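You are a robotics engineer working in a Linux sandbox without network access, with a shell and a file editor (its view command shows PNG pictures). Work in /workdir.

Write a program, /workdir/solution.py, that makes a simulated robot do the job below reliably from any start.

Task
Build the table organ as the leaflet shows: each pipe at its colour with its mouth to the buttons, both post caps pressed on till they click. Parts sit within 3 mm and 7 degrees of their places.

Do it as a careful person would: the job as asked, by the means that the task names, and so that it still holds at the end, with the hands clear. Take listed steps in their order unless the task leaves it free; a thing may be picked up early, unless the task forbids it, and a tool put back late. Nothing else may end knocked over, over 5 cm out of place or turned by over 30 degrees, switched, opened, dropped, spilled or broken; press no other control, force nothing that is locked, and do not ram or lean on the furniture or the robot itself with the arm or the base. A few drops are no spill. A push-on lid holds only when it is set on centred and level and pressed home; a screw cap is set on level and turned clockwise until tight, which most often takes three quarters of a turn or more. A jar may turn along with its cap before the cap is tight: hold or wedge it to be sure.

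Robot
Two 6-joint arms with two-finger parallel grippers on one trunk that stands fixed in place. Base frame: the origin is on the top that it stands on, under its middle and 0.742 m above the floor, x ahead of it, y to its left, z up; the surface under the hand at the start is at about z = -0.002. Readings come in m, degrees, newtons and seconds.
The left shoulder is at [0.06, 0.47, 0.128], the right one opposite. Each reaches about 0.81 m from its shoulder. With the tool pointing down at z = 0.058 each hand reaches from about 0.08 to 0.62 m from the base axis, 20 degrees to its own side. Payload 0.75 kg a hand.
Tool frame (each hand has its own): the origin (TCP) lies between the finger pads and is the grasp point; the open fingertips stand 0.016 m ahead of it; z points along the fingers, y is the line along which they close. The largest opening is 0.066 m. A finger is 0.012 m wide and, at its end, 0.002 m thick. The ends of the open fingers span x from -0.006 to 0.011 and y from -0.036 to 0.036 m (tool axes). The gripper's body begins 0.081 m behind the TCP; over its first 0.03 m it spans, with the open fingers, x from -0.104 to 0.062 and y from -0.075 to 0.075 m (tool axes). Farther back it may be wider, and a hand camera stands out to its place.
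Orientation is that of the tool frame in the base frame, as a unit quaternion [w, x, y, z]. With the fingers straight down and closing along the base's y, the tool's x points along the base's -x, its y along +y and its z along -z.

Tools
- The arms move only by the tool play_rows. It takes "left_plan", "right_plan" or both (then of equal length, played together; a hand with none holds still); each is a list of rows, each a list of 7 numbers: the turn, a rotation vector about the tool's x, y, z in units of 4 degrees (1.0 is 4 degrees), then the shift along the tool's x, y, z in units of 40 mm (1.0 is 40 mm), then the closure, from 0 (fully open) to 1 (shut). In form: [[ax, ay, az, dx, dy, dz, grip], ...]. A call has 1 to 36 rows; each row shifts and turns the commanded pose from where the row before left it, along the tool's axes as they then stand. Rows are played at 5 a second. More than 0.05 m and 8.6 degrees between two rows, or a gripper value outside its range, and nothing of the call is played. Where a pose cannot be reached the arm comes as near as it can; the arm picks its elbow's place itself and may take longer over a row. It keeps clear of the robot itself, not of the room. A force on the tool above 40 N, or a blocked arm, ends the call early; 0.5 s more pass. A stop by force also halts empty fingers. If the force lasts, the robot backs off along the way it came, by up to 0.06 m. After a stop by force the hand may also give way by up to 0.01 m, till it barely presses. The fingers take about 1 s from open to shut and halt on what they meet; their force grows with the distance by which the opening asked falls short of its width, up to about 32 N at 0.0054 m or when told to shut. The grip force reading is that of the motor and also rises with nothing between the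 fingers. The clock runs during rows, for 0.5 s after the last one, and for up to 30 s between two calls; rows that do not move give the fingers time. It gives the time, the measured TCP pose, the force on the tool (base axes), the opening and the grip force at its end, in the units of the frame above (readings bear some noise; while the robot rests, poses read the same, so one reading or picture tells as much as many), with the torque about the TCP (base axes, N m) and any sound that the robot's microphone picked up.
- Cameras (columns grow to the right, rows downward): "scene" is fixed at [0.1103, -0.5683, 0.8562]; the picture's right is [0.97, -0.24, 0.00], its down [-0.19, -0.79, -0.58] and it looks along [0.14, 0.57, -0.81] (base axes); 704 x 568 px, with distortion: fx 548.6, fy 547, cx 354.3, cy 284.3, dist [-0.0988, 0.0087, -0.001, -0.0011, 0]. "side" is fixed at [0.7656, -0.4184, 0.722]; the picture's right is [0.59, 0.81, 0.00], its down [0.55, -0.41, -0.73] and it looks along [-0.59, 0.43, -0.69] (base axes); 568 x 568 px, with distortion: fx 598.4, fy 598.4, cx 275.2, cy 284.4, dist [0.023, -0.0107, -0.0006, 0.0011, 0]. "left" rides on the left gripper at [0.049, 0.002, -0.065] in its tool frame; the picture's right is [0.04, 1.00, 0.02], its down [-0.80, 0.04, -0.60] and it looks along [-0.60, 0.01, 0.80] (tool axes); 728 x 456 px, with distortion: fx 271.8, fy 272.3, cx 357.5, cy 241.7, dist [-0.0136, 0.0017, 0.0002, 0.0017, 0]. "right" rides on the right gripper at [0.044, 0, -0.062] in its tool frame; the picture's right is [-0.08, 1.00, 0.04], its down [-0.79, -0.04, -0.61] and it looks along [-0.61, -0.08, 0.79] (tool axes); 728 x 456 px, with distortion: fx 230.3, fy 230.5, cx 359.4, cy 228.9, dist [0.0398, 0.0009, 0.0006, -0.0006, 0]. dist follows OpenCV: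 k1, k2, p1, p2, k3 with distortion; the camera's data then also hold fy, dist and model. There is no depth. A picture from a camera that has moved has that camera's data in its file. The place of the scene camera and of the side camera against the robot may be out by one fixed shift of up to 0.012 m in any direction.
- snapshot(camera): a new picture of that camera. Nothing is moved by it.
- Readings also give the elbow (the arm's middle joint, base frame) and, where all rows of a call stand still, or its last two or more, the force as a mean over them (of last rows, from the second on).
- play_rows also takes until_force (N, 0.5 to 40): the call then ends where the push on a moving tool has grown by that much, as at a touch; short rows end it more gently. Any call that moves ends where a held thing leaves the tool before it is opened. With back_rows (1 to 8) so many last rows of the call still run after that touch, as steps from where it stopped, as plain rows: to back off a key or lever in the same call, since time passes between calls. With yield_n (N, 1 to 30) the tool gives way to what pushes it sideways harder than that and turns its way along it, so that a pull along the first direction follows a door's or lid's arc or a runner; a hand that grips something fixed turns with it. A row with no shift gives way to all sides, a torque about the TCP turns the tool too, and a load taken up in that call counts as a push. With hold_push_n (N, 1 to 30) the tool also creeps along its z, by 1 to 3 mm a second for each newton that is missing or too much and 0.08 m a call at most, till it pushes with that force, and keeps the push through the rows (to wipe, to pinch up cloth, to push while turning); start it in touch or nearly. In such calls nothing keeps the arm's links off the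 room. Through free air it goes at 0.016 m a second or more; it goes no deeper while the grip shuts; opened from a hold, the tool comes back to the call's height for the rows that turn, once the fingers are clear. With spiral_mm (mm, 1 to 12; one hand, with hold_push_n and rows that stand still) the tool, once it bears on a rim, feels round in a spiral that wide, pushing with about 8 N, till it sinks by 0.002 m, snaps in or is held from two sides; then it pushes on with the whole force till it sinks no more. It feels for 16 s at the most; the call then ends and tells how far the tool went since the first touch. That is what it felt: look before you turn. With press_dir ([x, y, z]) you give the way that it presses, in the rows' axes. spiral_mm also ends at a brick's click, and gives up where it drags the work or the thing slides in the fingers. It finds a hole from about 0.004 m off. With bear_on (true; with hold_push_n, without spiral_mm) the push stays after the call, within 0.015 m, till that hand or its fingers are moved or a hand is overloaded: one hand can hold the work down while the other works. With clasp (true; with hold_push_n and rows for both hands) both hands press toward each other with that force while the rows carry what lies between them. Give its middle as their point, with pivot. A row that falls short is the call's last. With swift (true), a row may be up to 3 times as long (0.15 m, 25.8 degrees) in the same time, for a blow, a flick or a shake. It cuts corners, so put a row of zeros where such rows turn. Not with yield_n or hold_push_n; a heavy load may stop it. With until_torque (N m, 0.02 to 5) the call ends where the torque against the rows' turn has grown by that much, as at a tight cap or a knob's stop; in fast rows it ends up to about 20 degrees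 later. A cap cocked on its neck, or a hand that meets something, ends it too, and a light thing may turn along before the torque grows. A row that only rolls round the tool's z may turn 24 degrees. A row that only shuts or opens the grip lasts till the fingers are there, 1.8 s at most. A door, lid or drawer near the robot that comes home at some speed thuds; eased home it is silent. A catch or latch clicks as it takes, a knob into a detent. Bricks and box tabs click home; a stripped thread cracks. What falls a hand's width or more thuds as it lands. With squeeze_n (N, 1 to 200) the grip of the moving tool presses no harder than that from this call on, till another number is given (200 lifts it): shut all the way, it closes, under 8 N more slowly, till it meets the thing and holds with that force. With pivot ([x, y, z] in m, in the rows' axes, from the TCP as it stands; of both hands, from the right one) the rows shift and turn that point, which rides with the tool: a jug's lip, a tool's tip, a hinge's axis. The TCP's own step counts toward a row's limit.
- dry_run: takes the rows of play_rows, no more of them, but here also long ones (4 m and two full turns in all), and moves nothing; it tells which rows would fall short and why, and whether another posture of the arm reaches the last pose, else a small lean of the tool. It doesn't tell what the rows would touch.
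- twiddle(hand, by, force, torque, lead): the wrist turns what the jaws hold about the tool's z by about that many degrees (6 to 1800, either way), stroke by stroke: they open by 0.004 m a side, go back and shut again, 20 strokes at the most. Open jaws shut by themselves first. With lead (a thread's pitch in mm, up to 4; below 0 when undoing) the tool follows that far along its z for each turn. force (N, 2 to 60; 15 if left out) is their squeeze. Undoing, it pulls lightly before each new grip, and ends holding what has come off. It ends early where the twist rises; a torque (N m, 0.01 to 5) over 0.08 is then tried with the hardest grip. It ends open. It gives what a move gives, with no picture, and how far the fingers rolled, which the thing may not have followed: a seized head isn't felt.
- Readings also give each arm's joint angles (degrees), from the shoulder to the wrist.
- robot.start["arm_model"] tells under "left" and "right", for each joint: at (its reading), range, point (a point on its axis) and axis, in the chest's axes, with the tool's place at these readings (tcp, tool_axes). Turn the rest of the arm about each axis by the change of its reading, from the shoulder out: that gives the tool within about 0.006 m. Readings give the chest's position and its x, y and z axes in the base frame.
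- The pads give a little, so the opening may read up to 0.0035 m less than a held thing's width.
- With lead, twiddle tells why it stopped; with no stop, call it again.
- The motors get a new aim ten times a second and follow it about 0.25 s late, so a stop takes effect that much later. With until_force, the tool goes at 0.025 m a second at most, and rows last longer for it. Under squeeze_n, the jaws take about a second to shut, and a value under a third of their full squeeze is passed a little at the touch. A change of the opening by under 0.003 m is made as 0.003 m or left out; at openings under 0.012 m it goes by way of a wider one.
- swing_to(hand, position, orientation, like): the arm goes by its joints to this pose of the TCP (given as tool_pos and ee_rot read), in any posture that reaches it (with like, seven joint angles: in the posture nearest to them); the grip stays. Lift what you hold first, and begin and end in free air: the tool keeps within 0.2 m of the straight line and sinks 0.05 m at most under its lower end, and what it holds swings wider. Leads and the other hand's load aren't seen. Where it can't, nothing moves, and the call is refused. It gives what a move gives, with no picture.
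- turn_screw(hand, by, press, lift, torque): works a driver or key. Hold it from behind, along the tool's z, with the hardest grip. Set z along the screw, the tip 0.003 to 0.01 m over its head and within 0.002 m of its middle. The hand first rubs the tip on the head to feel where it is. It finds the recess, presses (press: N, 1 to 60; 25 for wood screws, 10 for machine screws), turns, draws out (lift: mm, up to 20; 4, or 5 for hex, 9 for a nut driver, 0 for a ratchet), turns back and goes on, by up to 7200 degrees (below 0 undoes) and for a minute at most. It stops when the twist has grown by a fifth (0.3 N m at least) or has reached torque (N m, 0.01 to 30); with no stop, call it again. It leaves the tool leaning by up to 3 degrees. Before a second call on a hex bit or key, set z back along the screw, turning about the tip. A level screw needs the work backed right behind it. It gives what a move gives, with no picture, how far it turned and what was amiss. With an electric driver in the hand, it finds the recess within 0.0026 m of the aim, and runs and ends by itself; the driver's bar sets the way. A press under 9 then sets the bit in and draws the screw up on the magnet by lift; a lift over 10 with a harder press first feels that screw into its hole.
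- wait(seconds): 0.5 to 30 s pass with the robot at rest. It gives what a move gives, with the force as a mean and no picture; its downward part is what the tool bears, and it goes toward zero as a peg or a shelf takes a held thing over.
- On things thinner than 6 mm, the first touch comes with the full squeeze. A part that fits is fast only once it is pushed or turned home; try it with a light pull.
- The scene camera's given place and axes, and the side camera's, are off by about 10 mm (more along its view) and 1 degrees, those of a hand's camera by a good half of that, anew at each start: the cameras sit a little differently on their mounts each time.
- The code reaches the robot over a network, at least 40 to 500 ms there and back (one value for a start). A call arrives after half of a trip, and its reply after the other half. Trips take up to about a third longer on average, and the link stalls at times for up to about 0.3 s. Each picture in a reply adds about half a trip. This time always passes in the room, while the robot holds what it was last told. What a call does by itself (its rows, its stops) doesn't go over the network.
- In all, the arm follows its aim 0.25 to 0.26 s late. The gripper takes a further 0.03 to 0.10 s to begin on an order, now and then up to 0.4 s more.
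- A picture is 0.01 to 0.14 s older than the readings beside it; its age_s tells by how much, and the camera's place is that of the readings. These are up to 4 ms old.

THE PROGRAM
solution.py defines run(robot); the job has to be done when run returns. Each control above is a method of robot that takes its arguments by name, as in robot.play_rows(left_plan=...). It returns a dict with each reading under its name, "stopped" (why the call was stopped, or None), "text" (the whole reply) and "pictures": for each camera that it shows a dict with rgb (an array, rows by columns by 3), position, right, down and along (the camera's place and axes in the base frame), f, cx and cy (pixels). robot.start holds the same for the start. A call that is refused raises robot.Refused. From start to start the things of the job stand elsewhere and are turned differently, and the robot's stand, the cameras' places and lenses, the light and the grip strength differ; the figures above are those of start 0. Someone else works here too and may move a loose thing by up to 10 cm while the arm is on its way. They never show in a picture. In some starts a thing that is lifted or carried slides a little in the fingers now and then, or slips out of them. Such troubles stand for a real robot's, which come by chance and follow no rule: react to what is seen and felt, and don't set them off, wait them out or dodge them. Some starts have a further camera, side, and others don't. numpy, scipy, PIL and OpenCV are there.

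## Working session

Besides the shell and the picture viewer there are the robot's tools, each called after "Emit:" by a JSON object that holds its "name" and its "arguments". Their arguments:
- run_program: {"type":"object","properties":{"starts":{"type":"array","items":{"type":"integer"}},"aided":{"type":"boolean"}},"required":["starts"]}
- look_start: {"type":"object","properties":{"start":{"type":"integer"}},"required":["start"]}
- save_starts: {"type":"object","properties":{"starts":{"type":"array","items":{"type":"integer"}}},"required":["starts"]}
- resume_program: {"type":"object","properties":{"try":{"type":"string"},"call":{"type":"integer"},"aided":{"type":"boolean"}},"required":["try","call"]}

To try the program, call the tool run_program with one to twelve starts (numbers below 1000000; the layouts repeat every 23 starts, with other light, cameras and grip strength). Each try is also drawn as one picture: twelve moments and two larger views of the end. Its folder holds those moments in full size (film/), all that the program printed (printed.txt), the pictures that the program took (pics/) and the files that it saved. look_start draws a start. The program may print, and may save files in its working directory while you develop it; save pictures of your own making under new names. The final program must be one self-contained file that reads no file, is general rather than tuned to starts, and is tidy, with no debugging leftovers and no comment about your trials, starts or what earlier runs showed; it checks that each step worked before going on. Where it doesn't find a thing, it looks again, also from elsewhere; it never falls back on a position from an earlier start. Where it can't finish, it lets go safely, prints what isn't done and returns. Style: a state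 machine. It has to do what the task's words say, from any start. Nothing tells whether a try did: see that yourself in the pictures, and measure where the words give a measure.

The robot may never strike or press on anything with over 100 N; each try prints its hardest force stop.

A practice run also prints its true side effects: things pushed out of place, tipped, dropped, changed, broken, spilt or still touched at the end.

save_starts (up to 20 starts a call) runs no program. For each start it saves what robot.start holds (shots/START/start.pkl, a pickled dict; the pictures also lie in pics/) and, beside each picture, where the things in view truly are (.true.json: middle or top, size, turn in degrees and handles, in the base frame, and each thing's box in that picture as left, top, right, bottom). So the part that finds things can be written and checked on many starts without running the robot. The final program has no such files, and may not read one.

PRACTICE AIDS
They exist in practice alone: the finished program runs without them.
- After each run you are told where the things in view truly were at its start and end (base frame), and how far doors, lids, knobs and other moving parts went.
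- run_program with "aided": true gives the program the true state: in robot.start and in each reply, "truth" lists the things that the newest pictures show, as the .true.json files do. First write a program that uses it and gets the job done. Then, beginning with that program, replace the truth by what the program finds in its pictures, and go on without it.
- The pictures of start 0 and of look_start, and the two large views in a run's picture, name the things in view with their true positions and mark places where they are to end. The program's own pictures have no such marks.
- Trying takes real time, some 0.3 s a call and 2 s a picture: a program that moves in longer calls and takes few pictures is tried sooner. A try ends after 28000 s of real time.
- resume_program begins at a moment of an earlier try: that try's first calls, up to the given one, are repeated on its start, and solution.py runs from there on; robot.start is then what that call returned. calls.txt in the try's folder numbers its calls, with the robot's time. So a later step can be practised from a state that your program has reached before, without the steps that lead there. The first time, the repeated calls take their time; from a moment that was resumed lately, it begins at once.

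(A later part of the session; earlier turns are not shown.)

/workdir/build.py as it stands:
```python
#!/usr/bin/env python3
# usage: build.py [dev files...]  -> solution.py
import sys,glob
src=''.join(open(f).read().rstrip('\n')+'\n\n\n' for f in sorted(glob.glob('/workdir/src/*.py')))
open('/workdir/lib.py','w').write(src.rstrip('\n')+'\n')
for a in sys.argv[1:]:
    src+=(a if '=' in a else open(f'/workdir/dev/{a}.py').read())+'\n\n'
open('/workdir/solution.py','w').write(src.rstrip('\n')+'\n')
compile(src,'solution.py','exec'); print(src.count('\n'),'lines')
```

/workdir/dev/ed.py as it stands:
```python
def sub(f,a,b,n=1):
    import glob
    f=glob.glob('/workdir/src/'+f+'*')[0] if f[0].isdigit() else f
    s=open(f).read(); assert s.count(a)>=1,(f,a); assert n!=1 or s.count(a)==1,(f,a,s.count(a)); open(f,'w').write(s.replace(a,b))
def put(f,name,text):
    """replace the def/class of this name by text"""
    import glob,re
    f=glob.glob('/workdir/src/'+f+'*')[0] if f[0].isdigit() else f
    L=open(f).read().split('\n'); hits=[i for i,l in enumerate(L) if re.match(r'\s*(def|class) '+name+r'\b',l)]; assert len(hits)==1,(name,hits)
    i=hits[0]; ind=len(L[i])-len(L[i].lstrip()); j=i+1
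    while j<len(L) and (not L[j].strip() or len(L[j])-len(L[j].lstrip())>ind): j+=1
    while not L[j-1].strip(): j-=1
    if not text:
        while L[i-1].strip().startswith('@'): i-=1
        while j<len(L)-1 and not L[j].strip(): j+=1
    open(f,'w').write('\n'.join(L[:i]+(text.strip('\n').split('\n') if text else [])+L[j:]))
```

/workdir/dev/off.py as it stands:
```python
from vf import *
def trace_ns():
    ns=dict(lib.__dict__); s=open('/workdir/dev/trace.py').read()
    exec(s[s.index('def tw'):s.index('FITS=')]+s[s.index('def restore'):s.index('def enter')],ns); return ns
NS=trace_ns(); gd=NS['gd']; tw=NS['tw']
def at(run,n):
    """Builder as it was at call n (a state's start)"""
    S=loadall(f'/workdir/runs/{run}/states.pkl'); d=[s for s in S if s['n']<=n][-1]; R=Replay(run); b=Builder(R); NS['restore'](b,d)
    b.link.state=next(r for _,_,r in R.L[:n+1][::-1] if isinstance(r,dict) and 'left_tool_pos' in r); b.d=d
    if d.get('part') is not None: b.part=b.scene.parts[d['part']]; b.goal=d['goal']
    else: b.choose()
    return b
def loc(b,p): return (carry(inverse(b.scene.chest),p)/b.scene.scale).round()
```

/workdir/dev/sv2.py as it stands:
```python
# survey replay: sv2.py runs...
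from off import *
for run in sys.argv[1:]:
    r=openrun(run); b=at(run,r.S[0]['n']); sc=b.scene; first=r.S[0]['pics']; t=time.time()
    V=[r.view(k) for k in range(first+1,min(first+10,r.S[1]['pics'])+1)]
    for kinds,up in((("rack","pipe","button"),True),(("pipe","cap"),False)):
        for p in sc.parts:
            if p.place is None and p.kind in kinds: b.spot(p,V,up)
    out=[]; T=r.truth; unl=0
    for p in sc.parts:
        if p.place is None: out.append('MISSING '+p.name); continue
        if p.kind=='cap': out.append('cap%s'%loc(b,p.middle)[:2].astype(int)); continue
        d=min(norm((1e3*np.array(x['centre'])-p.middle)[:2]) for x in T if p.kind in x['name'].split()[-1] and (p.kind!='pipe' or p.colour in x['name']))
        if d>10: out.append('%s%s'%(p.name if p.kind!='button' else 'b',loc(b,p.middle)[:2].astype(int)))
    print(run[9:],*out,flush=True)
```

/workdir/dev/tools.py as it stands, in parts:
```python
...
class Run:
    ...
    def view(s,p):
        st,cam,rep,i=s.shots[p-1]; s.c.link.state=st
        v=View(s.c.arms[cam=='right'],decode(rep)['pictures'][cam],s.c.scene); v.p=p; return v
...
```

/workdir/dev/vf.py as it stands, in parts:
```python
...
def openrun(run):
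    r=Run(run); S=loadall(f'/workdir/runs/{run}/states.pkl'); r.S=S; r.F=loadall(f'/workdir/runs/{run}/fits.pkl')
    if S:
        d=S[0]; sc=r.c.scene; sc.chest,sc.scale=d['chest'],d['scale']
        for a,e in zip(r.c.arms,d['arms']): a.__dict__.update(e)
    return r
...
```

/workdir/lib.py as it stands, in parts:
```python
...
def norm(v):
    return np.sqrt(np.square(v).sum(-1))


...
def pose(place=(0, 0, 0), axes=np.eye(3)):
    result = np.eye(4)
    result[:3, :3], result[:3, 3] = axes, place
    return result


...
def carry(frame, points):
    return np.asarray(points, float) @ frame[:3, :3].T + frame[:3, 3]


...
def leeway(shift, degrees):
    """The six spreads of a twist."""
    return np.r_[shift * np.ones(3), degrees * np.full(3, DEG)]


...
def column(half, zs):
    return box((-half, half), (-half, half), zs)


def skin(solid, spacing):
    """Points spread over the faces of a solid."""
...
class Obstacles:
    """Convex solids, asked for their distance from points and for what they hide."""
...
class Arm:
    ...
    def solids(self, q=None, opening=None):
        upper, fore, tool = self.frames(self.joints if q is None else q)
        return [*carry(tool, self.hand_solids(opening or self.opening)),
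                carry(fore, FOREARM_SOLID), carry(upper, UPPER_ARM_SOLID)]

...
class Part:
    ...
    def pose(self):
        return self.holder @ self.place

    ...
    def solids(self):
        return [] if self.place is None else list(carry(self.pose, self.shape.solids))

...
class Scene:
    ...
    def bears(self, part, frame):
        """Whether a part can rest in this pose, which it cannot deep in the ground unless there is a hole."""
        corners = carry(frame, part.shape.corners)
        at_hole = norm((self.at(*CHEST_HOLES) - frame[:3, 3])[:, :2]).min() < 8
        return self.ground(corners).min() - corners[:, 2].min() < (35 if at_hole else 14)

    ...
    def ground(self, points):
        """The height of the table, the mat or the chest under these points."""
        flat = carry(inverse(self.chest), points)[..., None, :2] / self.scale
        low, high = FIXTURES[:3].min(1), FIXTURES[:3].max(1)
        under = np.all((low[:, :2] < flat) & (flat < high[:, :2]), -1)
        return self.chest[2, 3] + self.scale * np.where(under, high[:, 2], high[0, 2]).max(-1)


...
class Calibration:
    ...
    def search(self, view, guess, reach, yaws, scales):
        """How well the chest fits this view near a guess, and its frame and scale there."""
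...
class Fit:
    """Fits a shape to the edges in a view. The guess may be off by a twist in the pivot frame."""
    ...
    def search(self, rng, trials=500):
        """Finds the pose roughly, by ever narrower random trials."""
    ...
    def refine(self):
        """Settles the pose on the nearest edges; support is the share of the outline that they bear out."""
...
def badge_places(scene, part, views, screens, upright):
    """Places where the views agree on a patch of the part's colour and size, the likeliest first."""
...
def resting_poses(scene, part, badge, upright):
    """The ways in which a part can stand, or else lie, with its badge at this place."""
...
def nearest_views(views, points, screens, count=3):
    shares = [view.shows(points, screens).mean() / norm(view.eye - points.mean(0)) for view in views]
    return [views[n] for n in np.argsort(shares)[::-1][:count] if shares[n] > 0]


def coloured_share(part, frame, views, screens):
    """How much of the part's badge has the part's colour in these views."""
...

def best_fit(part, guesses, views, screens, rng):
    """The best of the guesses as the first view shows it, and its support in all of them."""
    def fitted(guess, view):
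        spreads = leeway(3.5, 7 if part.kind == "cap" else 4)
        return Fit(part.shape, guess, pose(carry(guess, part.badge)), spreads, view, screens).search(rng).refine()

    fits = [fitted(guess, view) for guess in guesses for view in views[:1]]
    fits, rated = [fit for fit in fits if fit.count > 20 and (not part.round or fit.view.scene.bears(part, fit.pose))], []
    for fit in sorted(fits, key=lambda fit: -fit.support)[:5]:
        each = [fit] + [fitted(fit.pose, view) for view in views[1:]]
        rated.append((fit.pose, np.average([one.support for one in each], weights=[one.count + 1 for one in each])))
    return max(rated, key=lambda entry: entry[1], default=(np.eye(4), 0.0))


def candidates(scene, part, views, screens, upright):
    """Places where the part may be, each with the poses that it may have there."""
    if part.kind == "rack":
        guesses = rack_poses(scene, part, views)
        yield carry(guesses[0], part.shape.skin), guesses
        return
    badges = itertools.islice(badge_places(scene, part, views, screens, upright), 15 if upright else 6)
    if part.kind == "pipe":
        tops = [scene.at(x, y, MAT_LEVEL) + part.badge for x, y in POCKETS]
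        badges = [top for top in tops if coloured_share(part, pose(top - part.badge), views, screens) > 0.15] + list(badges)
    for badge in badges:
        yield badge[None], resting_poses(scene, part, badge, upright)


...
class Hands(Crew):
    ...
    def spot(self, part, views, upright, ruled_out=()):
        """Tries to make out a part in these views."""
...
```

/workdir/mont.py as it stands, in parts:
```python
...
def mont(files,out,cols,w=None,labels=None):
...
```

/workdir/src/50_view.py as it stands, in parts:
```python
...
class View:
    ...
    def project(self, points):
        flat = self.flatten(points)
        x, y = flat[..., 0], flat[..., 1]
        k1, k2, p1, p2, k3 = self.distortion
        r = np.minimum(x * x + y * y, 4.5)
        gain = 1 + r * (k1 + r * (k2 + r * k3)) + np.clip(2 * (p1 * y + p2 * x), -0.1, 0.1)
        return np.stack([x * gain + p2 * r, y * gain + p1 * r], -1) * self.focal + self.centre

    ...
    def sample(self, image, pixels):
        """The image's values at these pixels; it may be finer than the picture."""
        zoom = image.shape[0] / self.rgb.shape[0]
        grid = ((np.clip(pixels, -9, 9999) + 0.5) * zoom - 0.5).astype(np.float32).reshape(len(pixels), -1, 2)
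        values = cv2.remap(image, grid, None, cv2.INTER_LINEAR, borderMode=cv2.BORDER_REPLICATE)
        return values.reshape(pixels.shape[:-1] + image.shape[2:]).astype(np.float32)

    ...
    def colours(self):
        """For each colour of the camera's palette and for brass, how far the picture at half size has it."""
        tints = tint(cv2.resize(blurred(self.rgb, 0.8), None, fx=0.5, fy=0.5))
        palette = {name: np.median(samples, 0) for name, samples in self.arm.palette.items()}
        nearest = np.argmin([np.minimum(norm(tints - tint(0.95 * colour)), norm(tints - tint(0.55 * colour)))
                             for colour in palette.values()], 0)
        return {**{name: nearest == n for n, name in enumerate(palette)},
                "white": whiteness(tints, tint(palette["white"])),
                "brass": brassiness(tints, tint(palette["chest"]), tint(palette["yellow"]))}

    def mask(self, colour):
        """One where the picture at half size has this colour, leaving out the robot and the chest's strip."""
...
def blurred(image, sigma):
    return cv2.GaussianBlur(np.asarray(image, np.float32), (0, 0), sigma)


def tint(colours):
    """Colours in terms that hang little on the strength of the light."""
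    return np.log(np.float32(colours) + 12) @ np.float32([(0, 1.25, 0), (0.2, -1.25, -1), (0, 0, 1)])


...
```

```bash
cd /workdir && cat src/30_kit.py
```

```text
# ---------------------------------------------------------------- the kit
# Sizes are nominal and are multiplied by the scale that is measured on the chest. The chest
# frame lies on its top in the middle of the pipe row, with the buttons toward -x.

SLOTS = (3.5 - np.arange(8)) * 29.0
BUTTON_ROW, STRIP_ROW, POST_Y = -70.0, -38.0, 137.0
POST_SHOULDER, PIN_TOP, RACK_THICKNESS, MAT_LEVEL = 55.0, 74.7, 9.0, -44.0
RACK_TOP = POST_SHOULDER + RACK_THICKNESS
POCKETS = [(34, side * y) for side in (-1, 1) for y in (210, 265, 320, 375)]
FOOT, MOUTH, BAND, TOE_DEPTH, STEM_DEPTH = 24.5, 44.2, 12.0, 12.0, 15.2
SLACKS = (20, 12, 6)
STRIP = skin(box((STRIP_ROW - 11, STRIP_ROW + 11), (-122, 122), (0, 1)), 25)
CHEST_HOLES = np.array([(x, y, 0) for x in (0, BUTTON_ROW) for y in SLOTS])
PIPES = {"red": (189.0, (190, 45, 45)), "orange": (170.0, (225, 120, 50)), "yellow": (156.0, (230, 195, 60)),
         "green": (147.5, (75, 150, 75)), "teal": (134.0, (55, 160, 160)), "blue": (123.0, (60, 95, 185)),
         "purple": (112.0, (125, 75, 165)), "white": (106.5, (230, 230, 225))}


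def lathe(profile, sides=32):
    """The rings of corners of a turned piece, from its (radius, height) pairs."""
    angles = np.arange(sides) * 2 * np.pi / sides
    return np.array([[(r * np.cos(a), r * np.sin(a), z) for a in angles] for r, z in profile])


def block(half_x, half_y, bottom, top):
    rings = lathe([(0, bottom), (2 ** 0.5, bottom), (2 ** 0.5, top), (0, top)], 4)
    return rings @ spin_z(np.pi / 4) * (half_x, half_y, 1)


def edge(a, b, facing, other_facing):
    """Samples (point, direction, normals of the two faces) of a straight edge."""
    count = int(max(norm(b - a) ** 0.7, 1))
    return [(a + (b - a) * (n + 1) / (count + 1), unit(b - a), facing, other_facing) for n in range(count)]


def edges_of(rings):
    ahead, samples = np.roll(rings, -1, 1), []
    facings = unit(np.cross(ahead[1:] - rings[:-1], rings[1:] - ahead[:-1]))
    for m, n in np.ndindex(facings.shape[:2]):
        for end, other in ((rings[m + 1, n], facings[m, n - 1]), (ahead[m, n], facings[max(m - 1, 0), n])):
            if facings[m, n] @ other < 0.9999:
                samples += edge(rings[m, n], end, facings[m, n], other)
    return samples


def mark(corners, facing):
    """Samples of a line drawn on a face."""
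    corners = np.array(corners, float)
    return [sample for a, b in zip(corners, corners[1:]) for sample in edge(a, b, facing, facing)]


def square_mark(middle, half_u, half_v, facing):
    signs = ((-1, -1), (1, -1), (1, 1), (-1, 1), (-1, -1))
    return mark([np.array(middle) + a * half_u + b * half_v for a, b in signs], facing)


def round_mark(middle, radius, facing=Z):
    ring = lathe([(radius * 1.02, 0)], 16)[0] + middle
    return mark([*ring, ring[0]], facing)


class Shape:
    """How a thing looks (pieces, of which the first is convex, and marks) and which room it takes."""

    def __init__(self, scale, pieces, marks, solids, width):
        samples = np.array(marks + [sample for piece in pieces for sample in edges_of(piece)])
        self.points, self.ways, self.facings = scale * samples[:, 0], samples[:, 1], samples[:, 2:]
        bend = self.facings.prod(1).sum(1)
        self.sharp = (bend < 0.3) | (bend > 0.99999)
        self.faces = np.unique(ConvexHull(np.vstack(pieces[0])).equations.round(5), axis=0) * (1, 1, 1, scale)
        self.corners = scale * np.vstack([np.vstack(piece) for piece in pieces])
        self.solids = scale * np.array(solids)
        self.skin = np.vstack([skin(solid, 12) for solid in self.solids])
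        self.width = scale * width
        self.length = self.solids[..., 2].max()
        self.middle = Z * self.length / 2

    def edges(self, frame, eye):
        """Points on the edges that show from the eye, and the edges' directions there."""
        eye = carry(inverse(frame), eye)
        fronts = (np.einsum("nfx,nx->nf", self.facings, unit(eye - self.points)) > 0.12 * self.sharp[:, None]).sum(1)
        shown = np.flatnonzero((fronts == 1) | (fronts == 2) & self.sharp)
        start, end = (self.faces[:, :3] @ points.T + self.faces[:, 3:] + 0.3
                      for points in (eye[None], self.points[shown]))
        shown = shown[~pierced(start, end)]
        return carry(frame, self.points[shown]), self.ways[shown] @ frame[:3, :3].T


def chest_shape(scale):
    body, marks = block(85.5, 152.3, MAT_LEVEL, 0) - 8.4 * X, []
    for y in SLOTS:
        marks += round_mark((0, y, 0), 4.5) + round_mark((BUTTON_ROW, y, 0), 3.25)
    for y in (*(SLOTS - 12.85), *(SLOTS + 12.85), -120, 120):
        marks += mark([(STRIP_ROW - 7, y, 0), (STRIP_ROW + 7, y, 0)], Z)
    post = lathe([(8.7, 0), (8.7, 4), (5.9, 11), (7.15, 48), (8.1, POST_SHOULDER), (3.8, POST_SHOULDER),
                  (3.8, PIN_TOP - 1), (2.8, PIN_TOP), (0, PIN_TOP)])
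    return Shape(scale, [body, post + POST_Y * Y, post - POST_Y * Y], marks, FIXTURES[2:3], 171)


def rack_shape(scale):
    plate, marks = block(22, 150, 0, RACK_THICKNESS), []
    for y in SLOTS:
        marks += square_mark((0, y, RACK_THICKNESS), 10.4 * X, 10.4 * Y, Z)
    for y in (-POST_Y, POST_Y):
        marks += round_mark((0, y, RACK_THICKNESS), 4.25)
    return Shape(scale, [plate], marks, [box((-22, 22), (-150, 150), (0, RACK_THICKNESS))], 44)


def pipe_shape(scale, length):
    marks = square_mark(length * Z, 6.8 * X, 6.8 * Y, Z)
    marks += square_mark((-10, 0, MOUTH), 6.7 * Y, 2.3 * Z, -X)
    marks += square_mark((-10, 0, MOUTH - 6.2), 8 * Y, 2.85 * Z, -X)
    for facing in (X, Y, -X, -Y):
        middle, along = 10 * facing + (length - BAND) * Z, 10 * np.cross(Z, facing)
        marks += mark([middle - along, middle + along], facing)
    foot = lathe([(0, 0), (2.5, 0), (3.85, 1.5), (3.85, 12.2), (6.3, FOOT)])
    solids = [column(10, (FOOT, length)), column(4.5, (0, FOOT))]
    return Shape(scale, [block(10, 10, FOOT, length), foot], marks, solids, 20)


def cap_shape(scale):
    dome = lathe([(0, 0), (8.6, 0), (8.6, 14.5), (7.0, 19), (4.0, 22.3), (0, 22.3)])
    return Shape(scale, [dome], round_mark((0, 0, 0), 4, -Z), [column(8, (0, 22.3))], 17.2)


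def button_shape(scale):
    head = lathe([(0, 24), (9, 24), (9, 36), (7.5, 37.7), (0, 38)])
    stem = lathe([(0, 0), (2, 0), (2.9, 1), (2.9, 24)])
    return Shape(scale, [head, stem], [], [column(8.5, (24, 38)), column(2.9, (0, 24))], 18)


class Part:
    """A part of the kit. Its place is given in its carrier's tool frame, or else in the base frame.

    Its badge is the middle of the piece that has its colour. The fingers open ajar to leave it in
    its seat. A fit with more support than sure shows it beyond doubt.
    """

    def __init__(self, kind, colour, shape, badge):
        self.kind, self.colour, self.shape, self.badge = kind, colour, shape, badge * Z
        self.name, self.round = f"{colour} {kind}", kind in ("cap", "button")
        self.place = self.first_place = self.carrier = self.seat = self.hinge = None
        self.votes, self.clues, self.slack, self.tried = np.zeros(4), {}, SLACKS[0], []
        self.ajar, self.sure = shape.width + 9, 0.6 if kind == "button" else 0.53

    @property
    def holder(self):
        return self.carrier.tool if self.carrier else np.eye(4)

    @property
    def pose(self):
        return self.holder @ self.place

    @pose.setter
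    def pose(self, frame):
        self.place = inverse(self.holder) @ frame

    @property
    def middle(self):
        return carry(self.pose, self.shape.middle)

    @property
    def solids(self):
        return [] if self.place is None else list(carry(self.pose, self.shape.solids))

    @property
    def opening(self):
        """How far the fingers open to take it."""
        return min(self.shape.width + self.slack, WIDEST)

    @property
    def play(self):
        return GRIP_PLAY if self.carrier else leeway(2.5, 3)

    def pass_to(self, carrier):
        frame = self.pose
        if self.carrier:
            self.carrier.load = None
        if carrier:
            carrier.load = self
        self.carrier = carrier
        self.pose = frame
        self.first_place = self.place
        self.loosen()

    def loosen(self):
        """Forgets how well the place was known, as is due after every touch."""
        self.hinge = PAD if self.carrier else self.middle
        self.clues = {"before": (self.place, np.diag(self.play ** -2))}

    def take_clue(self, source, frame, covariance):
        """Sets the place to the best of what each source has last told of it."""
        seen, hinge = inverse(self.holder) @ frame, pose(self.hinge)
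        self.clues[source] = (aligned(self.place, seen) if self.round else seen), np.linalg.inv(covariance)
        pull = sum(firmness @ twist_of(inverse(hinge) @ place @ inverse(self.place) @ hinge)
                   for place, firmness in self.clues.values())
        self.place = hinge @ twist(self.covariance @ pull) @ inverse(hinge) @ self.place

    @property
    def covariance(self):
        return np.linalg.inv(sum(firmness for _, firmness in self.clues.values()))

    def doubt(self, point):
        """The level way along which a point of the part is least known, as long as its spread."""
        lever = carry(self.place, point) - self.hinge
        motion = self.holder[:2, :3] @ np.c_[np.eye(3), np.cross(np.eye(3), lever).T]
        variances, ways = np.linalg.eigh(motion @ self.covariance @ motion.T)
        return np.r_[np.sqrt(variances[1]) * ways[:, 1], 0]

    def heed_votes(self):
        """Turns the frame so that the face most likely to bear the mouth is toward -x; tells if it had to."""
        face = self.votes.argmax()
        spin = turn(face * np.pi / 2 * Z)
        self.place, self.votes = self.place @ spin, np.roll(self.votes, -face)
        if self.carrier:
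            self.first_place = self.first_place @ spin
        self.clues = {source: (place @ spin, firmness) for source, (place, firmness) in self.clues.items()}
        return face > 0

    def turns(self):
        """The turns about its axis under which it stays the same."""
        count = {"pipe": 1, "rack": 2}.get(self.kind, 24)
        return [turn(2 * np.pi * n / count * Z) for n in range(count)]


class Seat:
    """Where a part belongs. Its leading point engages at the entry height; it is free at the clear height."""

    def __init__(self, scene, kind, name, place, entry, lead=0.0):
        self.scene, self.kind, self.name, self.place = scene, kind, name, pose(scene.scale * np.array(place))
        self.part, self.home, self.steps = None, kind != "cap", 0
        self.entry, self.lead = scene.scale * entry, scene.scale * lead * Z
        self.clear = self.entry + self.lead[2] + 24
        self.landmark = scene.parts[0] if kind in ("cap", "pipe") else scene.wind_chest

    @property
    def frame(self):
        return self.scene.chest @ self.place

    @property
    def done(self):
        return bool(self.part) and self.home

    @property
    def store(self):
        """About where the loose parts on this side of the chest lie."""
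        return self.scene.at(-120, np.sign(self.place[1, 3]) * 300, 0)

    def suits(self, part):
        return part.kind == self.kind and (self.kind != "pipe" or part.name == self.name)

    def remoteness(self, part):
        """Ranks the loose parts: first one that blocks the seat, last one that is yet to be found."""
        if part.place is None:
            return 400
        return 0 if norm(part.middle - self.frame[:3, 3]) < 45 else norm(part.middle - self.store)

    def height(self, part):
        return (part.pose - self.frame)[2, 3]

    def takes(self, part):
        """Whether a part is where it belongs or, while it is held, so far in that it may be let go."""
        error = inverse(self.frame) @ (aligned(self.frame, part.pose) if part.round else part.pose)
        angle = min(norm(turn_of(error @ symmetry)) for symmetry in part.turns())
        ends = part.shape.corners if self.kind == "rack" else self.lead
        rise, aside = np.max((carry(error, ends) - ends)[..., 2]), norm((carry(error, self.lead) - self.lead)[:2])
        held, free = {"rack": (4, 2.5), "cap": (5, 4), "pipe": (5, 2.5), "button": (7, 2.5)}[self.kind]
        return -4 < rise < (held if part.carrier else free) and aside < 3 and angle < 7 * DEG


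def kit_seats(scene, colours):
    """The seats in the leaflet's order."""
    seats = [Seat(scene, "rack", "rack", (0, 0, POST_SHOULDER), PIN_TOP - POST_SHOULDER)]
    seats += [Seat(scene, "cap", f"{side} cap", (0, y, RACK_TOP), PIN_TOP - RACK_TOP)
              for side, y in (("left", POST_Y), ("right", -POST_Y))]
    seats += [Seat(scene, "pipe", f"{colours[n]} pipe", (0, SLOTS[n], -TOE_DEPTH), RACK_TOP + TOE_DEPTH - FOOT, FOOT)
              for n in (3, 2, 1, 0, 4, 5, 6, 7)]
    return seats + [Seat(scene, "button", f"button {n + 1}", (BUTTON_ROW, SLOTS[n], -STEM_DEPTH), STEM_DEPTH)
                    for n in (3, 2, 1, 0, 4, 5, 6, 7)]


def kit_parts(scale):
    cap, button = cap_shape(scale), button_shape(scale)
    parts = [Part("rack", "dark", rack_shape(scale), 0)]
    parts += [Part("pipe", colour, pipe_shape(scale, length), scale * (length - 5))
              for colour, (length, _) in PIPES.items()]
    parts += [Part("cap", "brass", cap, scale * 10) for _ in range(2)]
    return parts + [Part("button", "white", button, scale * 31) for _ in SLOTS]


def kit_fixtures():
    """What stands fixed about the chest, in its frame; table, mat and chest come first."""
    floor = MAT_LEVEL
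    solids = [box((-900, 900), (-1200, 1200), (-400, floor - 8)), box((-216, 103), (-419, 419), (-90, floor)),
              box((-94, 77), (-152.4, 152.4), (-90, 0))]
    solids += [box((14, 54), (side * 188, side * 400), (-90, floor + 40)) for side in (-1, 1)]
    solids += [box((-92, -60), (side * 188, side * 400), (-90, floor + 14)) for side in (-1, 1)]
    solids += [box((34, 82), (-110, 110), (0, 36)), taper(-60, (112, 400), (-320, 320), 400, (280, 400), (-320, 320))]
    for side in (-1, 1):
        solids += [column(4.5, (0, POST_SHOULDER)) + side * POST_Y * Y, column(3, (0, PIN_TOP)) + side * POST_Y * Y,
                   box((-198, -134), (side * 54, side * 62), (-90, floor + 8))]
    return np.array(solids)


FIXTURES = kit_fixtures()


def robot_fixtures():
    solids = [column(55, (-20, 110)), column(25, (0, 1200))]
    for side in (-1, 1):
        solids += [box((-150, 165), (side * 365, side * 575), (-20, 12)), column(75, (0, 175)) + (60, side * 470, 0)]
    return solids


class Scene:
    """All that is known of the work place."""

    def __init__(self, arms):
        self.arms, self.parts, self.wind_chest = arms, [], None
        self.chest, self.scale, self.surveyed = None, 1.0, False

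    def furnish(self):
        """Sets up the kit at the measured scale."""
        self.parts, self.wind_chest = kit_parts(self.scale), Part("chest", "brown", chest_shape(self.scale), 0)
        self.wind_chest.place = self.chest

    def shift(self, motion):
        """Moves the kit's board with all that is on it."""
        self.chest = motion @ self.chest
        for part in (self.wind_chest, *self.parts):
            if part.place is not None and not part.carrier:
                part.place = motion @ part.place

    def at(self, *place):
        return carry(self.chest, self.scale * np.array(place))

    def other(self, arm):
        return self.arms[arm is self.arms[0]]

    def fixtures(self):
        if self.chest is None:
            return [column(2000, (-100, 130)), *robot_fixtures()]
        return [*carry(self.chest, self.scale * FIXTURES), *robot_fixtures()]

    def solids(self, without=()):
        return self.fixtures() + [solid for part in self.parts if part not in without for solid in part.solids]

    def keep_out(self):
        """Room in which things may stand that have not been seen."""
        if self.chest is None:
            return []
        zones = [box((-260, 600), (side * 570, side * 900), (-90, 130)) for side in (-1, 1)]
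        if not self.surveyed:
            zones += [box((10, 60), (side * 165, side * 400), (-90, 148)) for side in (-1, 1)]
        return list(carry(self.chest, self.scale * np.array(zones)))

    def obstacles(self, arm):
        """What an arm has to keep clear of."""
        return Obstacles(self.solids([arm.load]) + self.keep_out() + self.other(arm).solids())

    def lift(self, part):
        """How far a part has to be raised to come free."""
        points, others = carry(part.pose, part.shape.skin), Obstacles(self.solids([part]))
        return next((rise for rise in (0, 35, 60, 80) if others.gaps(points + rise * Z).min() > 10), 95)

    def covers(self, part):
        """Whether something overhangs a part."""
        points = carry(part.pose, part.shape.skin)
        top = points[points[:, 2] > points[:, 2].max() - 8] + 10 * Z
        return Obstacles(self.solids([part])).hide(top[0] + 3000 * Z, top).any()

    def bears(self, part, frame):
        """Whether a part can rest in this pose, which it cannot deep in the ground unless there is a hole."""
        corners = carry(frame, part.shape.corners)
        at_hole = norm((self.at(*CHEST_HOLES) - frame[:3, 3])[:, :2]).min() < 8
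        return self.ground(corners).min() - corners[:, 2].min() < (35 if at_hole else 14)

    def badges_like(self, part):
        gold = {"yellow", "brass"}
        return [carry(other.pose, other.badge) for other in self.parts if other is not part and other.place is not None
                and (other.colour == part.colour or {other.colour, part.colour} == gold)]

    def ground(self, points):
        """The height of the table, the mat or the chest under these points."""
        flat = carry(inverse(self.chest), points)[..., None, :2] / self.scale
        low, high = FIXTURES[:3].min(1), FIXTURES[:3].max(1)
        under = np.all((low[:, :2] < flat) & (flat < high[:, :2]), -1)
        return self.chest[2, 3] + self.scale * np.where(under, high[:, 2], high[0, 2]).max(-1)
```

```bash
cd /workdir && cat dev/vf.py | head -60 && cat tmp/t36.py && cat tmp/t37.py
```

```text
# vf.py run cols size pics...   (pic or pic:half or pic:f for full)
from tools import *
def loadall(f):
    f=open(f,'rb'); out=[]
    try:
        while 1: out.append(pickle.load(f))
    except Exception: return out
def openrun(run):
    r=Run(run); S=loadall(f'/workdir/runs/{run}/states.pkl'); r.S=S; r.F=loadall(f'/workdir/runs/{run}/fits.pkl')
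    if S:
        d=S[0]; sc=r.c.scene; sc.chest,sc.scale=d['chest'],d['scale']
        for a,e in zip(r.c.arms,d['arms']): a.__dict__.update(e)
    return r
if __name__=='__main__':
    r=openrun(sys.argv[1]); cols,size=int(sys.argv[2]),int(sys.argv[3]); sc=r.c.scene
    shapes={p.name:p.shape for p in kit_parts(sc.scale)}; shapes['chest chest']=shapes['brown chest']=chest_shape(sc.scale); ims=[];lab=[]
    for a in sys.argv[4:]:
        p,_,h=a.partition(':'); p=int(p); v=r.view(p); last={}
        for f in r.F:
            if f[2]==p: last[f[1]]=f
        items=[(shapes[f[1]],f[3],Obstacles(f[5])) for f in last.values() if f[3] is not None]
        if h=='f' or not items: ims.append(draw(v,items,364,size,np.array([364,228]))[int(size*.18):int(size*.82)])
        else: ims.append(draw(v,items[::-1],float(h) if h else None,size))
        lab.append('%d%s '%(p,v.arm.side[0])+' '.join('%.2f'%f[4] for f in last.values()))
    mont(ims,'/workdir/tmp/m.png',cols,None,lab)
from off import *
run='022_start26'; r=openrun(run); b=at(run,r.S[1]['n']); sc=b.scene; p=sc.parts[9]
V=[r.view(k) for k in range(27,49)]; scr=Obstacles(sc.solids([p]))
for pts,g in candidates(sc,p,V,scr,False):
    N=nearest_views(V,pts,scr); f,s=best_fit(p,g,N,scr,b.rng); print(loc(b,pts[0]),[v.p for v in N],round(s,2),round(coloured_share(p,f,N,scr),2))
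for k,P in ((35,(-165,317,-35)),(36,(-165,317,-35)),(37,(-165,317,-35)),(31,(-165,-321,-35)),(43,(-165,-321,-35)),(44,(-165,-321,-35))):
    v=r.view(k); c=v.project(sc.at(*P)).astype(int); pal={n:np.median(s,0) for n,s in v.arm.palette.items()}
    w=v.rgb[c[1]-14:c[1]+15,c[0]-14:c[0]+15].reshape(-1,3); t=tint(w); o=np.argsort(t[:,2])[:120]
    print(k,np.median(w[o],0),np.median(t[o],0)[1:],*[(n,tint(pal[n])[1:]) for n in('chest','yellow','wood','mat')],v.colours['brass'][c[1]//2-7:c[1]//2+8,c[0]//2-7:c[0]//2+8].sum())
from off import *
run='022_start41'; r=openrun(run); b=at(run,r.S[1]['n']); sc=b.scene; p=sc.parts[-1]; p.place=None
print(loc(b,np.array([336,341,19.])))
V=[r.view(k) for k in range(27,37)]; scr=Obstacles(sc.solids([p]))
for pts,g in itertools.islice(candidates(sc,p,V,scr,True),8):
    N=nearest_views(V,pts,scr); f,s=best_fit(p,g,N,scr,b.rng); print(loc(b,pts[0]),[v.p for v in N],round(s,2),round(coloured_share(p,f,N,scr),2))
```

```bash
cd /workdir && python3 build.py rec trace "TMAX=3600" && cat > dev/sv3.py <<'E'
# why are buttons missed: sv3.py runs...
from off import *
def oldmask(v):
    tints = tint(cv2.resize(blurred(v.rgb, 0.8), None, fx=0.5, fy=0.5))
    palette = {name: np.median(samples, 0) for name, samples in v.arm.palette.items()}
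    nearest = np.argmin([np.minimum(norm(tints - tint(0.95 * colour)), norm(tints - tint(0.55 * colour))) for colour in palette.values()], 0)
    return np.float32(nearest==list(palette).index('white'))
for run in sys.argv[1:]:
    r=openrun(run); b=at(run,r.S[0]['n']); sc=b.scene; first=r.S[0]['pics']
    later=at(run,r.S[1]['n']).scene
    V=[r.view(k) for k in range(first+1,min(first+10,r.S[1]['pics'])+1)]
    for kinds,up in((("rack","pipe","button"),True),):
        for p in sc.parts:
            if p.place is None and p.kind in kinds: b.spot(p,V,up)
    got=[p.middle for p in sc.parts if p.kind=='button' and p.place is not None]
    miss=[p for p in sc.parts if p.kind=='button' and p.place is None]
    print(run,'views in run',r.S[1]['pics']-first,'missing',len(miss))
    for q in later.parts:
        if q.kind=='button' and q.place is not None and miss and min(norm(q.middle-g) for g in got)>12:
            p=miss[0]; scr=Obstacles(sc.solids([p])); bd=carry(q.pose,q.badge)
            N=nearest_views(V,bd[None],scr); f,s=best_fit(p,resting_poses(sc,p,bd,True),N,scr,b.rng)
            C=[norm(c-bd) for c in itertools.islice(badge_places(sc,p,V,scr,True),60)]
            pts=carry(q.pose,p.badge+skin(column(4,(-4,4)),4))
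            print('  ',loc(b,bd),[v.p for v in N],'sup %.2f'%s,'new',[round(float(v.sample(v.mask('white'),v.project(pts)).mean()),2) for v in N],'old',[round(float(v.sample(oldmask(v),v.project(pts)).mean()),2) for v in N],'rank',(int(np.argmin(C)),round(min(C))) if C else None,len(C),flush=True)
E
(./py dev/sv3.py 018_start5 019_start11 019_start4 019_start6 019_start7 020_start16 > tmp/a.txt 2>&1 &  ./py dev/sv3.py 022_start24 022_start26 022_start33 022_start35 022_start42 > tmp/b.txt 2>&1; wait); cat tmp/a.txt tmp/b.txt
```

```text
2467 lines
018_start5 views in run 22 missing 1
   [ -33. -189.  -15.] [] sup 0.00 new [] old [] rank (1, 259) 4
019_start11 views in run 22 missing 1
   [  74. -464.  -20.] [] sup 0.00 new [] old [] rank (0, 392) 1
019_start4 views in run 22 missing 1
   [ -82. -447.  -24.] [30, 32] sup 0.62 new [1.0, 0.26] old [0.78, 0.2] rank (1, 9) 11
019_start6 views in run 10 missing 1
   [ -33. -183.  -10.] [] sup 0.00 new [] old [] rank (1, 6) 4
019_start7 views in run 10 missing 1
   [-30. 241.  -8.] [34, 35] sup 0.75 new [0.92, 1.0] old [0.97, 0.99] rank (0, 4) 8
020_start16 views in run 10 missing 1
   [-23. 199. -13.] [33, 34] sup 0.00 new [0.45, 0.95] old [1.0, 0.81] rank (0, 5) 3
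022_start24 views in run 10 missing 2
   [-23. 336. -15.] [36, 35] sup 0.78 new [0.06, 0.25] old [0.9, 1.0] rank (8, 6) 10
   [  71. -212.  -11.] [] sup 0.00 new [] old [] rank (3, 241) 10
022_start26 views in run 22 missing 2
   [ -54. -201.  -11.] [31, 29] sup 0.77 new [0.99, 1.0] old [0.0, 0.93] rank (0, 7) 16
   [ -42. -283.  -14.] [31, 30] sup 0.85 new [1.0, 1.0] old [0.0, 1.0] rank (1, 8) 16
022_start33 views in run 10 missing 1
   [ -2. 385. -15.] [35, 33] sup 0.79 new [1.0, 0.98] old [1.0, 0.94] rank (0, 6) 5
022_start35 views in run 10 missing 1
   [ -75. -407.  -14.] [31, 30] sup 0.78 new [1.0, 1.0] old [0.87, 0.77] rank (0, 5) 7
022_start42 views in run 10 missing 1
   [ -36. -530.  -11.] [30] sup 0.59 new [0.0] old [0.96] rank (0, 103) 1
```

```bash
cd /workdir && cat > tmp/t40.py <<'E'
from off import *
ims=[];lab=[]
for run,P,ks in (('022_start24',(-23,336,-15),(36,35)),('022_start42',(-36,-530,-11),(30,)),('020_start16',(-23,199,-13),(33,34)),('022_start26',(-54,-201,-11),(31,29)),('019_start7',(-30,241,-8),(34,35)),('022_start33',(-2,385,-15),(35,33)),('022_start35',(-75,-407,-14),(31,30))):
    r=openrun(run); b=at(run,r.S[1]['n']); sc=b.scene
    p=min((q for q in sc.parts if q.kind=='button' and q.place is not None),key=lambda q:norm(q.middle-sc.at(*P))); scr=Obstacles(sc.solids([p]))
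    for k in ks:
        v=r.view(k); c=v.project(sc.at(*P)).astype(int); pal={n:np.median(s,0) for n,s in v.arm.palette.items()}
        w=np.median(v.rgb[c[1]-2:c[1]+3,c[0]-2:c[0]+3].reshape(-1,3),0); d=tint(w)-tint(pal['white'])
        f=Fit(p.shape,p.pose,pose(carry(p.pose,p.badge)),leeway(3.5,4),v,scr).search(b.rng).refine()
        print(run,k,w,pal['white'].round(),pal['wood'].round(),d.round(2),'warm %.2f'%(0.6*d[0]-d[2]),'count',f.count,'sup %.2f'%f.support)
        pad=cv2.copyMakeBorder(v.rgb,60,60,60,60,cv2.BORDER_CONSTANT)
        ims.append(cv2.resize(pad[c[1]:c[1]+120,c[0]:c[0]+120],(240,240),interpolation=cv2.INTER_CUBIC)); lab.append(run[9:]+' %d'%k)
mont(ims,'/workdir/tmp/m.png',5,None,lab)
E
./py tmp/t40.py
```

```text
022_start24 36 [250. 243. 202.] [255. 255. 246.] [203. 174. 125.] [-0.01  0.03 -0.14] warm 0.14 count 46 sup 0.83
022_start24 35 [255. 252. 213.] [255. 255. 246.] [203. 174. 125.] [-0.    0.01 -0.13] warm 0.12 count 31 sup 0.75
022_start42 30 [47. 53. 57.] [198. 191. 184.] [162. 136.  94.] [-0.23 -0.16  0.09] warm -0.23 count 56 sup 0.59
020_start16 33 [232. 190. 164.] [244. 219. 200.] [177. 134.  96.] [-0.03  0.11 -0.05] warm 0.04 count 19 sup 0.75
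020_start16 34 [210. 174. 151.] [244. 219. 200.] [177. 134.  96.] [-0.04  0.09 -0.05] warm 0.02 count 62 sup 0.69
022_start26 31 [117. 105.  78.] [206. 203. 167.] [187. 156. 108.] [-0.12  0.1  -0.08] warm 0.01 count 61 sup 0.79
022_start26 29 [202. 193. 152.] [206. 203. 167.] [187. 156. 108.] [-0.01  0.04 -0.04] warm 0.03 count 47 sup 0.81
019_start7 34 [254. 247. 208.] [255. 254. 236.] [233. 198. 135.] [-0.01  0.03 -0.09] warm 0.09 count 61 sup 0.78
019_start7 35 [247. 241. 208.] [255. 254. 236.] [233. 198. 135.] [-0.01  0.03 -0.07] warm 0.06 count 48 sup 0.80
022_start33 35 [201. 199. 178.] [211. 218. 214.] [125. 104.  71.] [-0.02  0.05 -0.09] warm 0.08 count 28 sup 0.80
022_start33 33 [139. 132. 111.] [211. 218. 214.] [125. 104.  71.] [-0.09  0.1  -0.14] warm 0.08 count 50 sup 0.82
022_start35 31 [202. 182. 171.] [230. 214. 213.] [212. 174. 143.] [-0.03  0.04 -0.05] warm 0.04 count 41 sup 0.74
022_start35 30 [151. 131. 120.] [230. 214. 213.] [212. 174. 143.] [-0.09  0.08 -0.08] warm 0.02 count 29 sup 0.79
```

View /workdir/tmp/m.png

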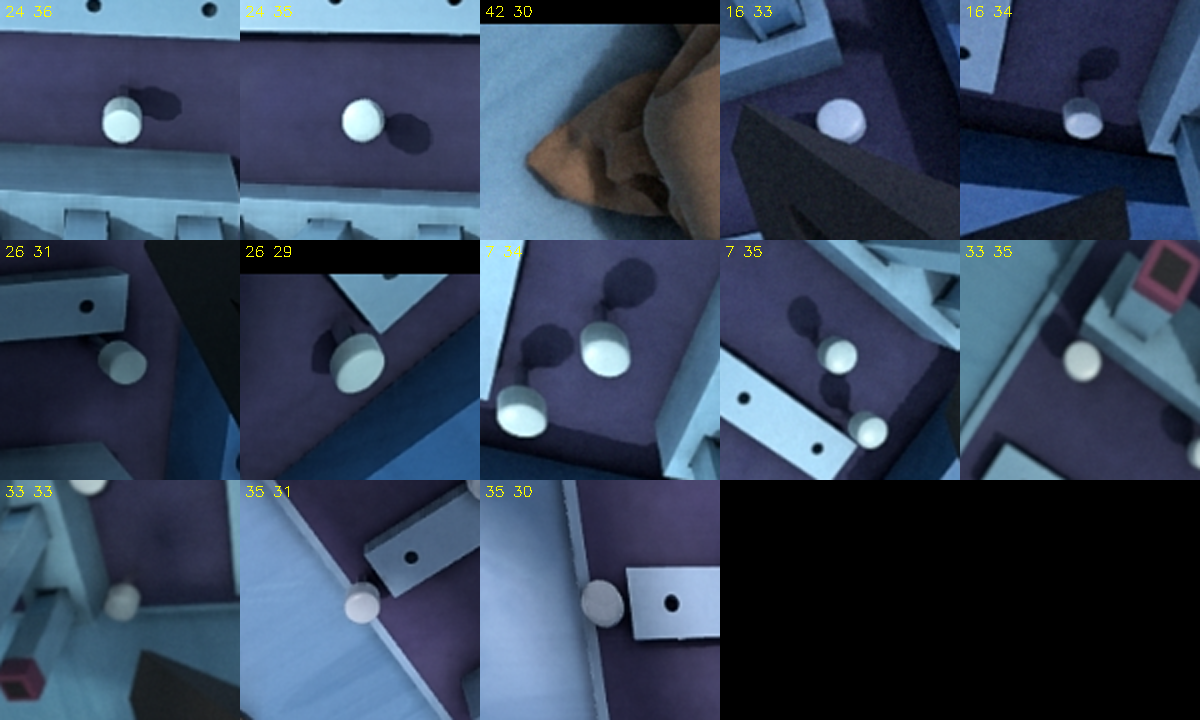

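```bash
cd /workdir && cat > tmp/t41.py <<'E'
from off import *
for run in ('020_start16','022_start26','019_start7','022_start33','022_start35'):
    r=openrun(run); b=at(run,r.S[0]['n']); sc=b.scene; first=r.S[0]['pics']
    V=[r.view(k) for k in range(first+1,min(first+10,r.S[1]['pics'])+1)]
    for p in sc.parts:
        if p.place is None and p.kind in ("rack","pipe","button"): b.spot(p,V,True)
    p=sc.parts[-1]; scr=Obstacles(sc.solids([p])); print(run,p.place is None)
    for pts,g in itertools.islice(candidates(sc,p,V,scr,True),2):
        N=nearest_views(V,pts,scr); f,s=best_fit(p,g,N,scr,b.rng)
        F=[Fit(p.shape,g[0],pose(carry(g[0],p.badge)),leeway(3.5,4),v,scr).search(b.rng).refine() for v in N]
        print('  ',loc(b,pts[0]),[v.p for v in N],round(s,2),round(coloured_share(p,f,N,scr),2),[(x.count,round(x.support,2),sc.bears(p,x.pose),loc(b,x.pose[:3,3])[2]) for x in F])
E
./py tmp/t41.py
```

```text
020_start16 True
   [-18. 197. -12.] [33, 34] 0.0 0.0 [(19, np.float64(0.75), np.True_, np.float64(-45.0)), (52, np.float64(0.75), np.True_, np.float64(-46.0))]
   [-93. 564. -15.] [35, 33] 0.38 0.43 [(49, np.float64(0.39), np.True_, np.float64(-47.0)), (73, np.float64(0.22), np.True_, np.float64(-46.0))]
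022_start26 True
   [ -50. -196.  -16.] [28, 31, 29] 0.0 0.0 [(20, np.float64(0.77), np.True_, np.float64(-47.0)), (45, np.float64(0.87), np.True_, np.float64(-48.0)), (46, np.float64(0.82), np.True_, np.float64(-49.0))]
   [ -36. -281.  -20.] [28, 31, 30] 0.0 0.0 [(13, np.float64(0.63), np.True_, np.float64(-50.0)), (44, np.float64(0.85), np.True_, np.float64(-50.0)), (38, np.float64(0.84), np.True_, np.float64(-51.0))]
019_start7 True
   [-30. 244.  -7.] [33, 34, 35] 0.0 0.0 [(18, np.float64(0.74), np.True_, np.float64(-39.0)), (61, np.float64(0.77), np.True_, np.float64(-44.0)), (62, np.float64(0.65), np.True_, np.float64(-42.0))]
   [-139.  164.   -7.] [36, 34, 35] 0.44 0.86 [(61, np.float64(0.41), np.True_, np.float64(-40.0)), (67, np.float64(0.29), np.True_, np.float64(-38.0)), (69, np.float64(0.43), np.True_, np.float64(-38.0))]
022_start33 True
   [ -3. 381. -10.] [34, 35, 33] 0.0 0.0 [(15, np.float64(0.71), np.True_, np.float64(-42.0)), (28, np.float64(0.81), np.True_, np.float64(-41.0)), (72, np.float64(0.73), np.True_, np.float64(-45.0))]
   [-156.  154.   -5.] [32, 36, 34] 0.4 0.56 [(37, np.float64(0.38), np.True_, np.float64(-39.0)), (68, np.float64(0.39), np.True_, np.float64(-38.0)), (61, np.float64(0.34), np.True_, np.float64(-30.0))]
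022_start35 True
   [ -74. -408.  -10.] [29, 31, 30] 0.0 0.0 [(15, np.float64(0.69), np.True_, np.float64(-42.0)), (51, np.float64(0.65), np.True_, np.float64(-45.0)), (29, np.float64(0.77), np.True_, np.float64(-43.0))]
   [-186.  -91.  -19.] [27, 32] 0.25 0.95 [(29, np.float64(0.27), np.True_, np.float64(-51.0)), (28, np.float64(0.3), np.True_, np.float64(-54.0))]
```

```bash
cd /workdir && cat > tmp/e.py <<'E'
from ed import *
put('65','best_fit','''
def best_fit(part, guesses, views, screens, rng):
    """The best of the guesses as the first view shows it, and its support in all of them."""
    def fitted(guess, view):
        spreads = leeway(3.5, 7 if part.kind == "cap" else 4)
        return Fit(part.shape, guess, pose(carry(guess, part.badge)), spreads, view, screens).search(rng).refine()

    fits, rated = [fitted(guess, view) for guess in guesses for view in views[:1]], []
    fits = [fit for fit in fits if fit.count * len(views) > 20 and fit.view.scene.bears(part, fit.pose)]
    for fit in sorted(fits, key=lambda fit: -fit.support)[:5]:
        each = [fit] + [fitted(fit.pose, view) for view in views[1:]]
        rated.append((fit.pose, np.average([one.support for one in each], weights=[one.count + 1 for one in each])))
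    return max(rated, key=lambda entry: entry[1], default=(np.eye(4), 0.0))
''')
sub('30','''        return self.ground(corners).min() - corners[:, 2].min() < (35 if at_hole else 14)''','''        return not part.round or self.ground(corners).min() - corners[:, 2].min() < (35 if at_hole else 14)''')
sub('30','"""Whether a part can rest in this pose, which it cannot deep in the ground unless there is a hole."""','"""Whether a part can rest in this pose; a small one cannot deep in the ground unless there is a hole."""')
sub('65','''        yield badge[None], resting_poses(scene, part, badge, upright)''','''        yield badge + 7 * part.round * np.array([X, Y, Z, -X, -Y, -Z]), resting_poses(scene, part, badge, upright)''')
sub('50','''        return {**{name: nearest == n for n, name in enumerate(palette)},
                "white": whiteness(tints, tint(palette["white"])),
''','''        masks = {name: nearest == n for n, name in enumerate(palette)}
        return {**masks, "white": whiteness(tints, tint(palette["white"]), masks["white"]),
''')
put('50','whiteness','''
def whiteness(tints, white, nearest):
    """How far tints are those of white things, which look warmer in the shade but never cold or dark."""
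    light, red, blue = np.moveaxis(tints - white, -1, 0)
    warmth = 0.6 * light - blue
    level = np.maximum(np.clip((0.135 - warmth) / 0.05, 0, 1), nearest)
    return level * (warmth > -0.1) * (light > -0.22) * (np.abs(red - 0.06) < 0.17)
''')
E
./py tmp/e.py && grep -n "bears" src/*.py && python3 build.py rec trace "TMAX=3600" && (./py dev/sv2.py 018_start{1,3,5,10,15,19} 019_start{0,11,2,4,6,7,8,9} 020_start12 > tmp/a.txt 2>&1 &  ./py dev/sv2.py 020_start{13,14,16,17,18} 022_start{24,26,28,33,35,37,38,40,41,42} > tmp/b.txt 2>&1; wait); cat tmp/a.txt tmp/b.txt
```

```text
src/20_arm.py:283:        """Lets the held part sink, feeling round for the way in where it bears on a rim; tells whether it clicked."""
src/30_kit.py:372:    def bears(self, part, frame):
src/65_find.py:121:    fits = [fit for fit in fits if fit.count * len(views) > 20 and fit.view.scene.bears(part, fit.pose)]
src/80_hands.py:57:        """Looks about until the part is found and a close look bears that out."""
2468 lines
1 cap[-192  340] cap[-226 -309] b[ -88 -400]
3 cap[-159  326] cap[-166 -332] b[ -45 -452]
5 cap[-215  233] cap[-200 -315] b[ -63 -441] MISSING white button MISSING white button
10 cap[-137  323] cap[-154 -351] b[ -89 -402]
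15 cap[-176  353] cap[-109 -340] b[ -17 -390]
19 red pipe[  37 -211] orange pipe[  35 -318] cap[-241  293] cap[-210 -286] b[-107 -450]
0 cap[-151 -311] cap[-199  324] b[ -76 -414]
11 orange pipe[  36 -379] blue pipe[ 33 320] cap[-247 -338] cap[-193  355] MISSING white button
2 red pipe[  37 -268] blue pipe[  32 -375] purple pipe[  34 -319] cap[-231  227] cap[-89 167] b[ -15 -297] b[   1 -196] b[ -30 -242] b[ -96 -392]
4 cap[-234 -330] cap[-239  326] b[ -77 -442]
6 cap[-253 -277] cap[-200  252] b[ -76 -376] MISSING white button
7 cap[-210 -257] cap[-123  281] b[ -27 -347]
8 teal pipe[  26 -378] cap[-202  260] cap[-149 -322] b[ -15 -331]
9 cap[-169  325] cap[-187 -314] b[  -5 -418]
12 cap[-253  304] cap[-250 -325] b[ -72 -409]
13 cap[-209  244] cap[-134 -334] b[   6 -447]
14 cap[-202 -296] cap[-135  266] b[ -69 -448]
16 blue pipe[ 32 377] cap[-245 -311] cap[-132  251] b[ -23 -381]
17 cap[-156  230] cap[-207 -264] b[ -42 -408]
18 cap[-127 -332] cap[ 12 335] b[ -34 -325]
24 cap[-225 -308] cap[-194  341] b[ -88 -399] MISSING white button
26 orange pipe[  8 261] cap[-161  325] cap[-164 -333] b[ -45 -451]
28 cap[-216  233] cap[-199 -313] b[ -62 -441]
33 cap[-154 -351] cap[-134  331] b[ -89 -402]
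35 cap[-253  305] cap[-247 -324] b[ -73 -408]
37 cap[-135  267] cap[  99 -203] b[ -68 -451]
38 cap[-177  353] cap[-110 -345] b[ -16 -390]
40 cap[-205 -266] cap[-162  228] b[ -41 -407]
41 cap[-130 -334] cap[-229  280] b[ -35 -328]
42 red pipe[  38 -211] cap[-241  293] cap[-214 -281] MISSING white button
```

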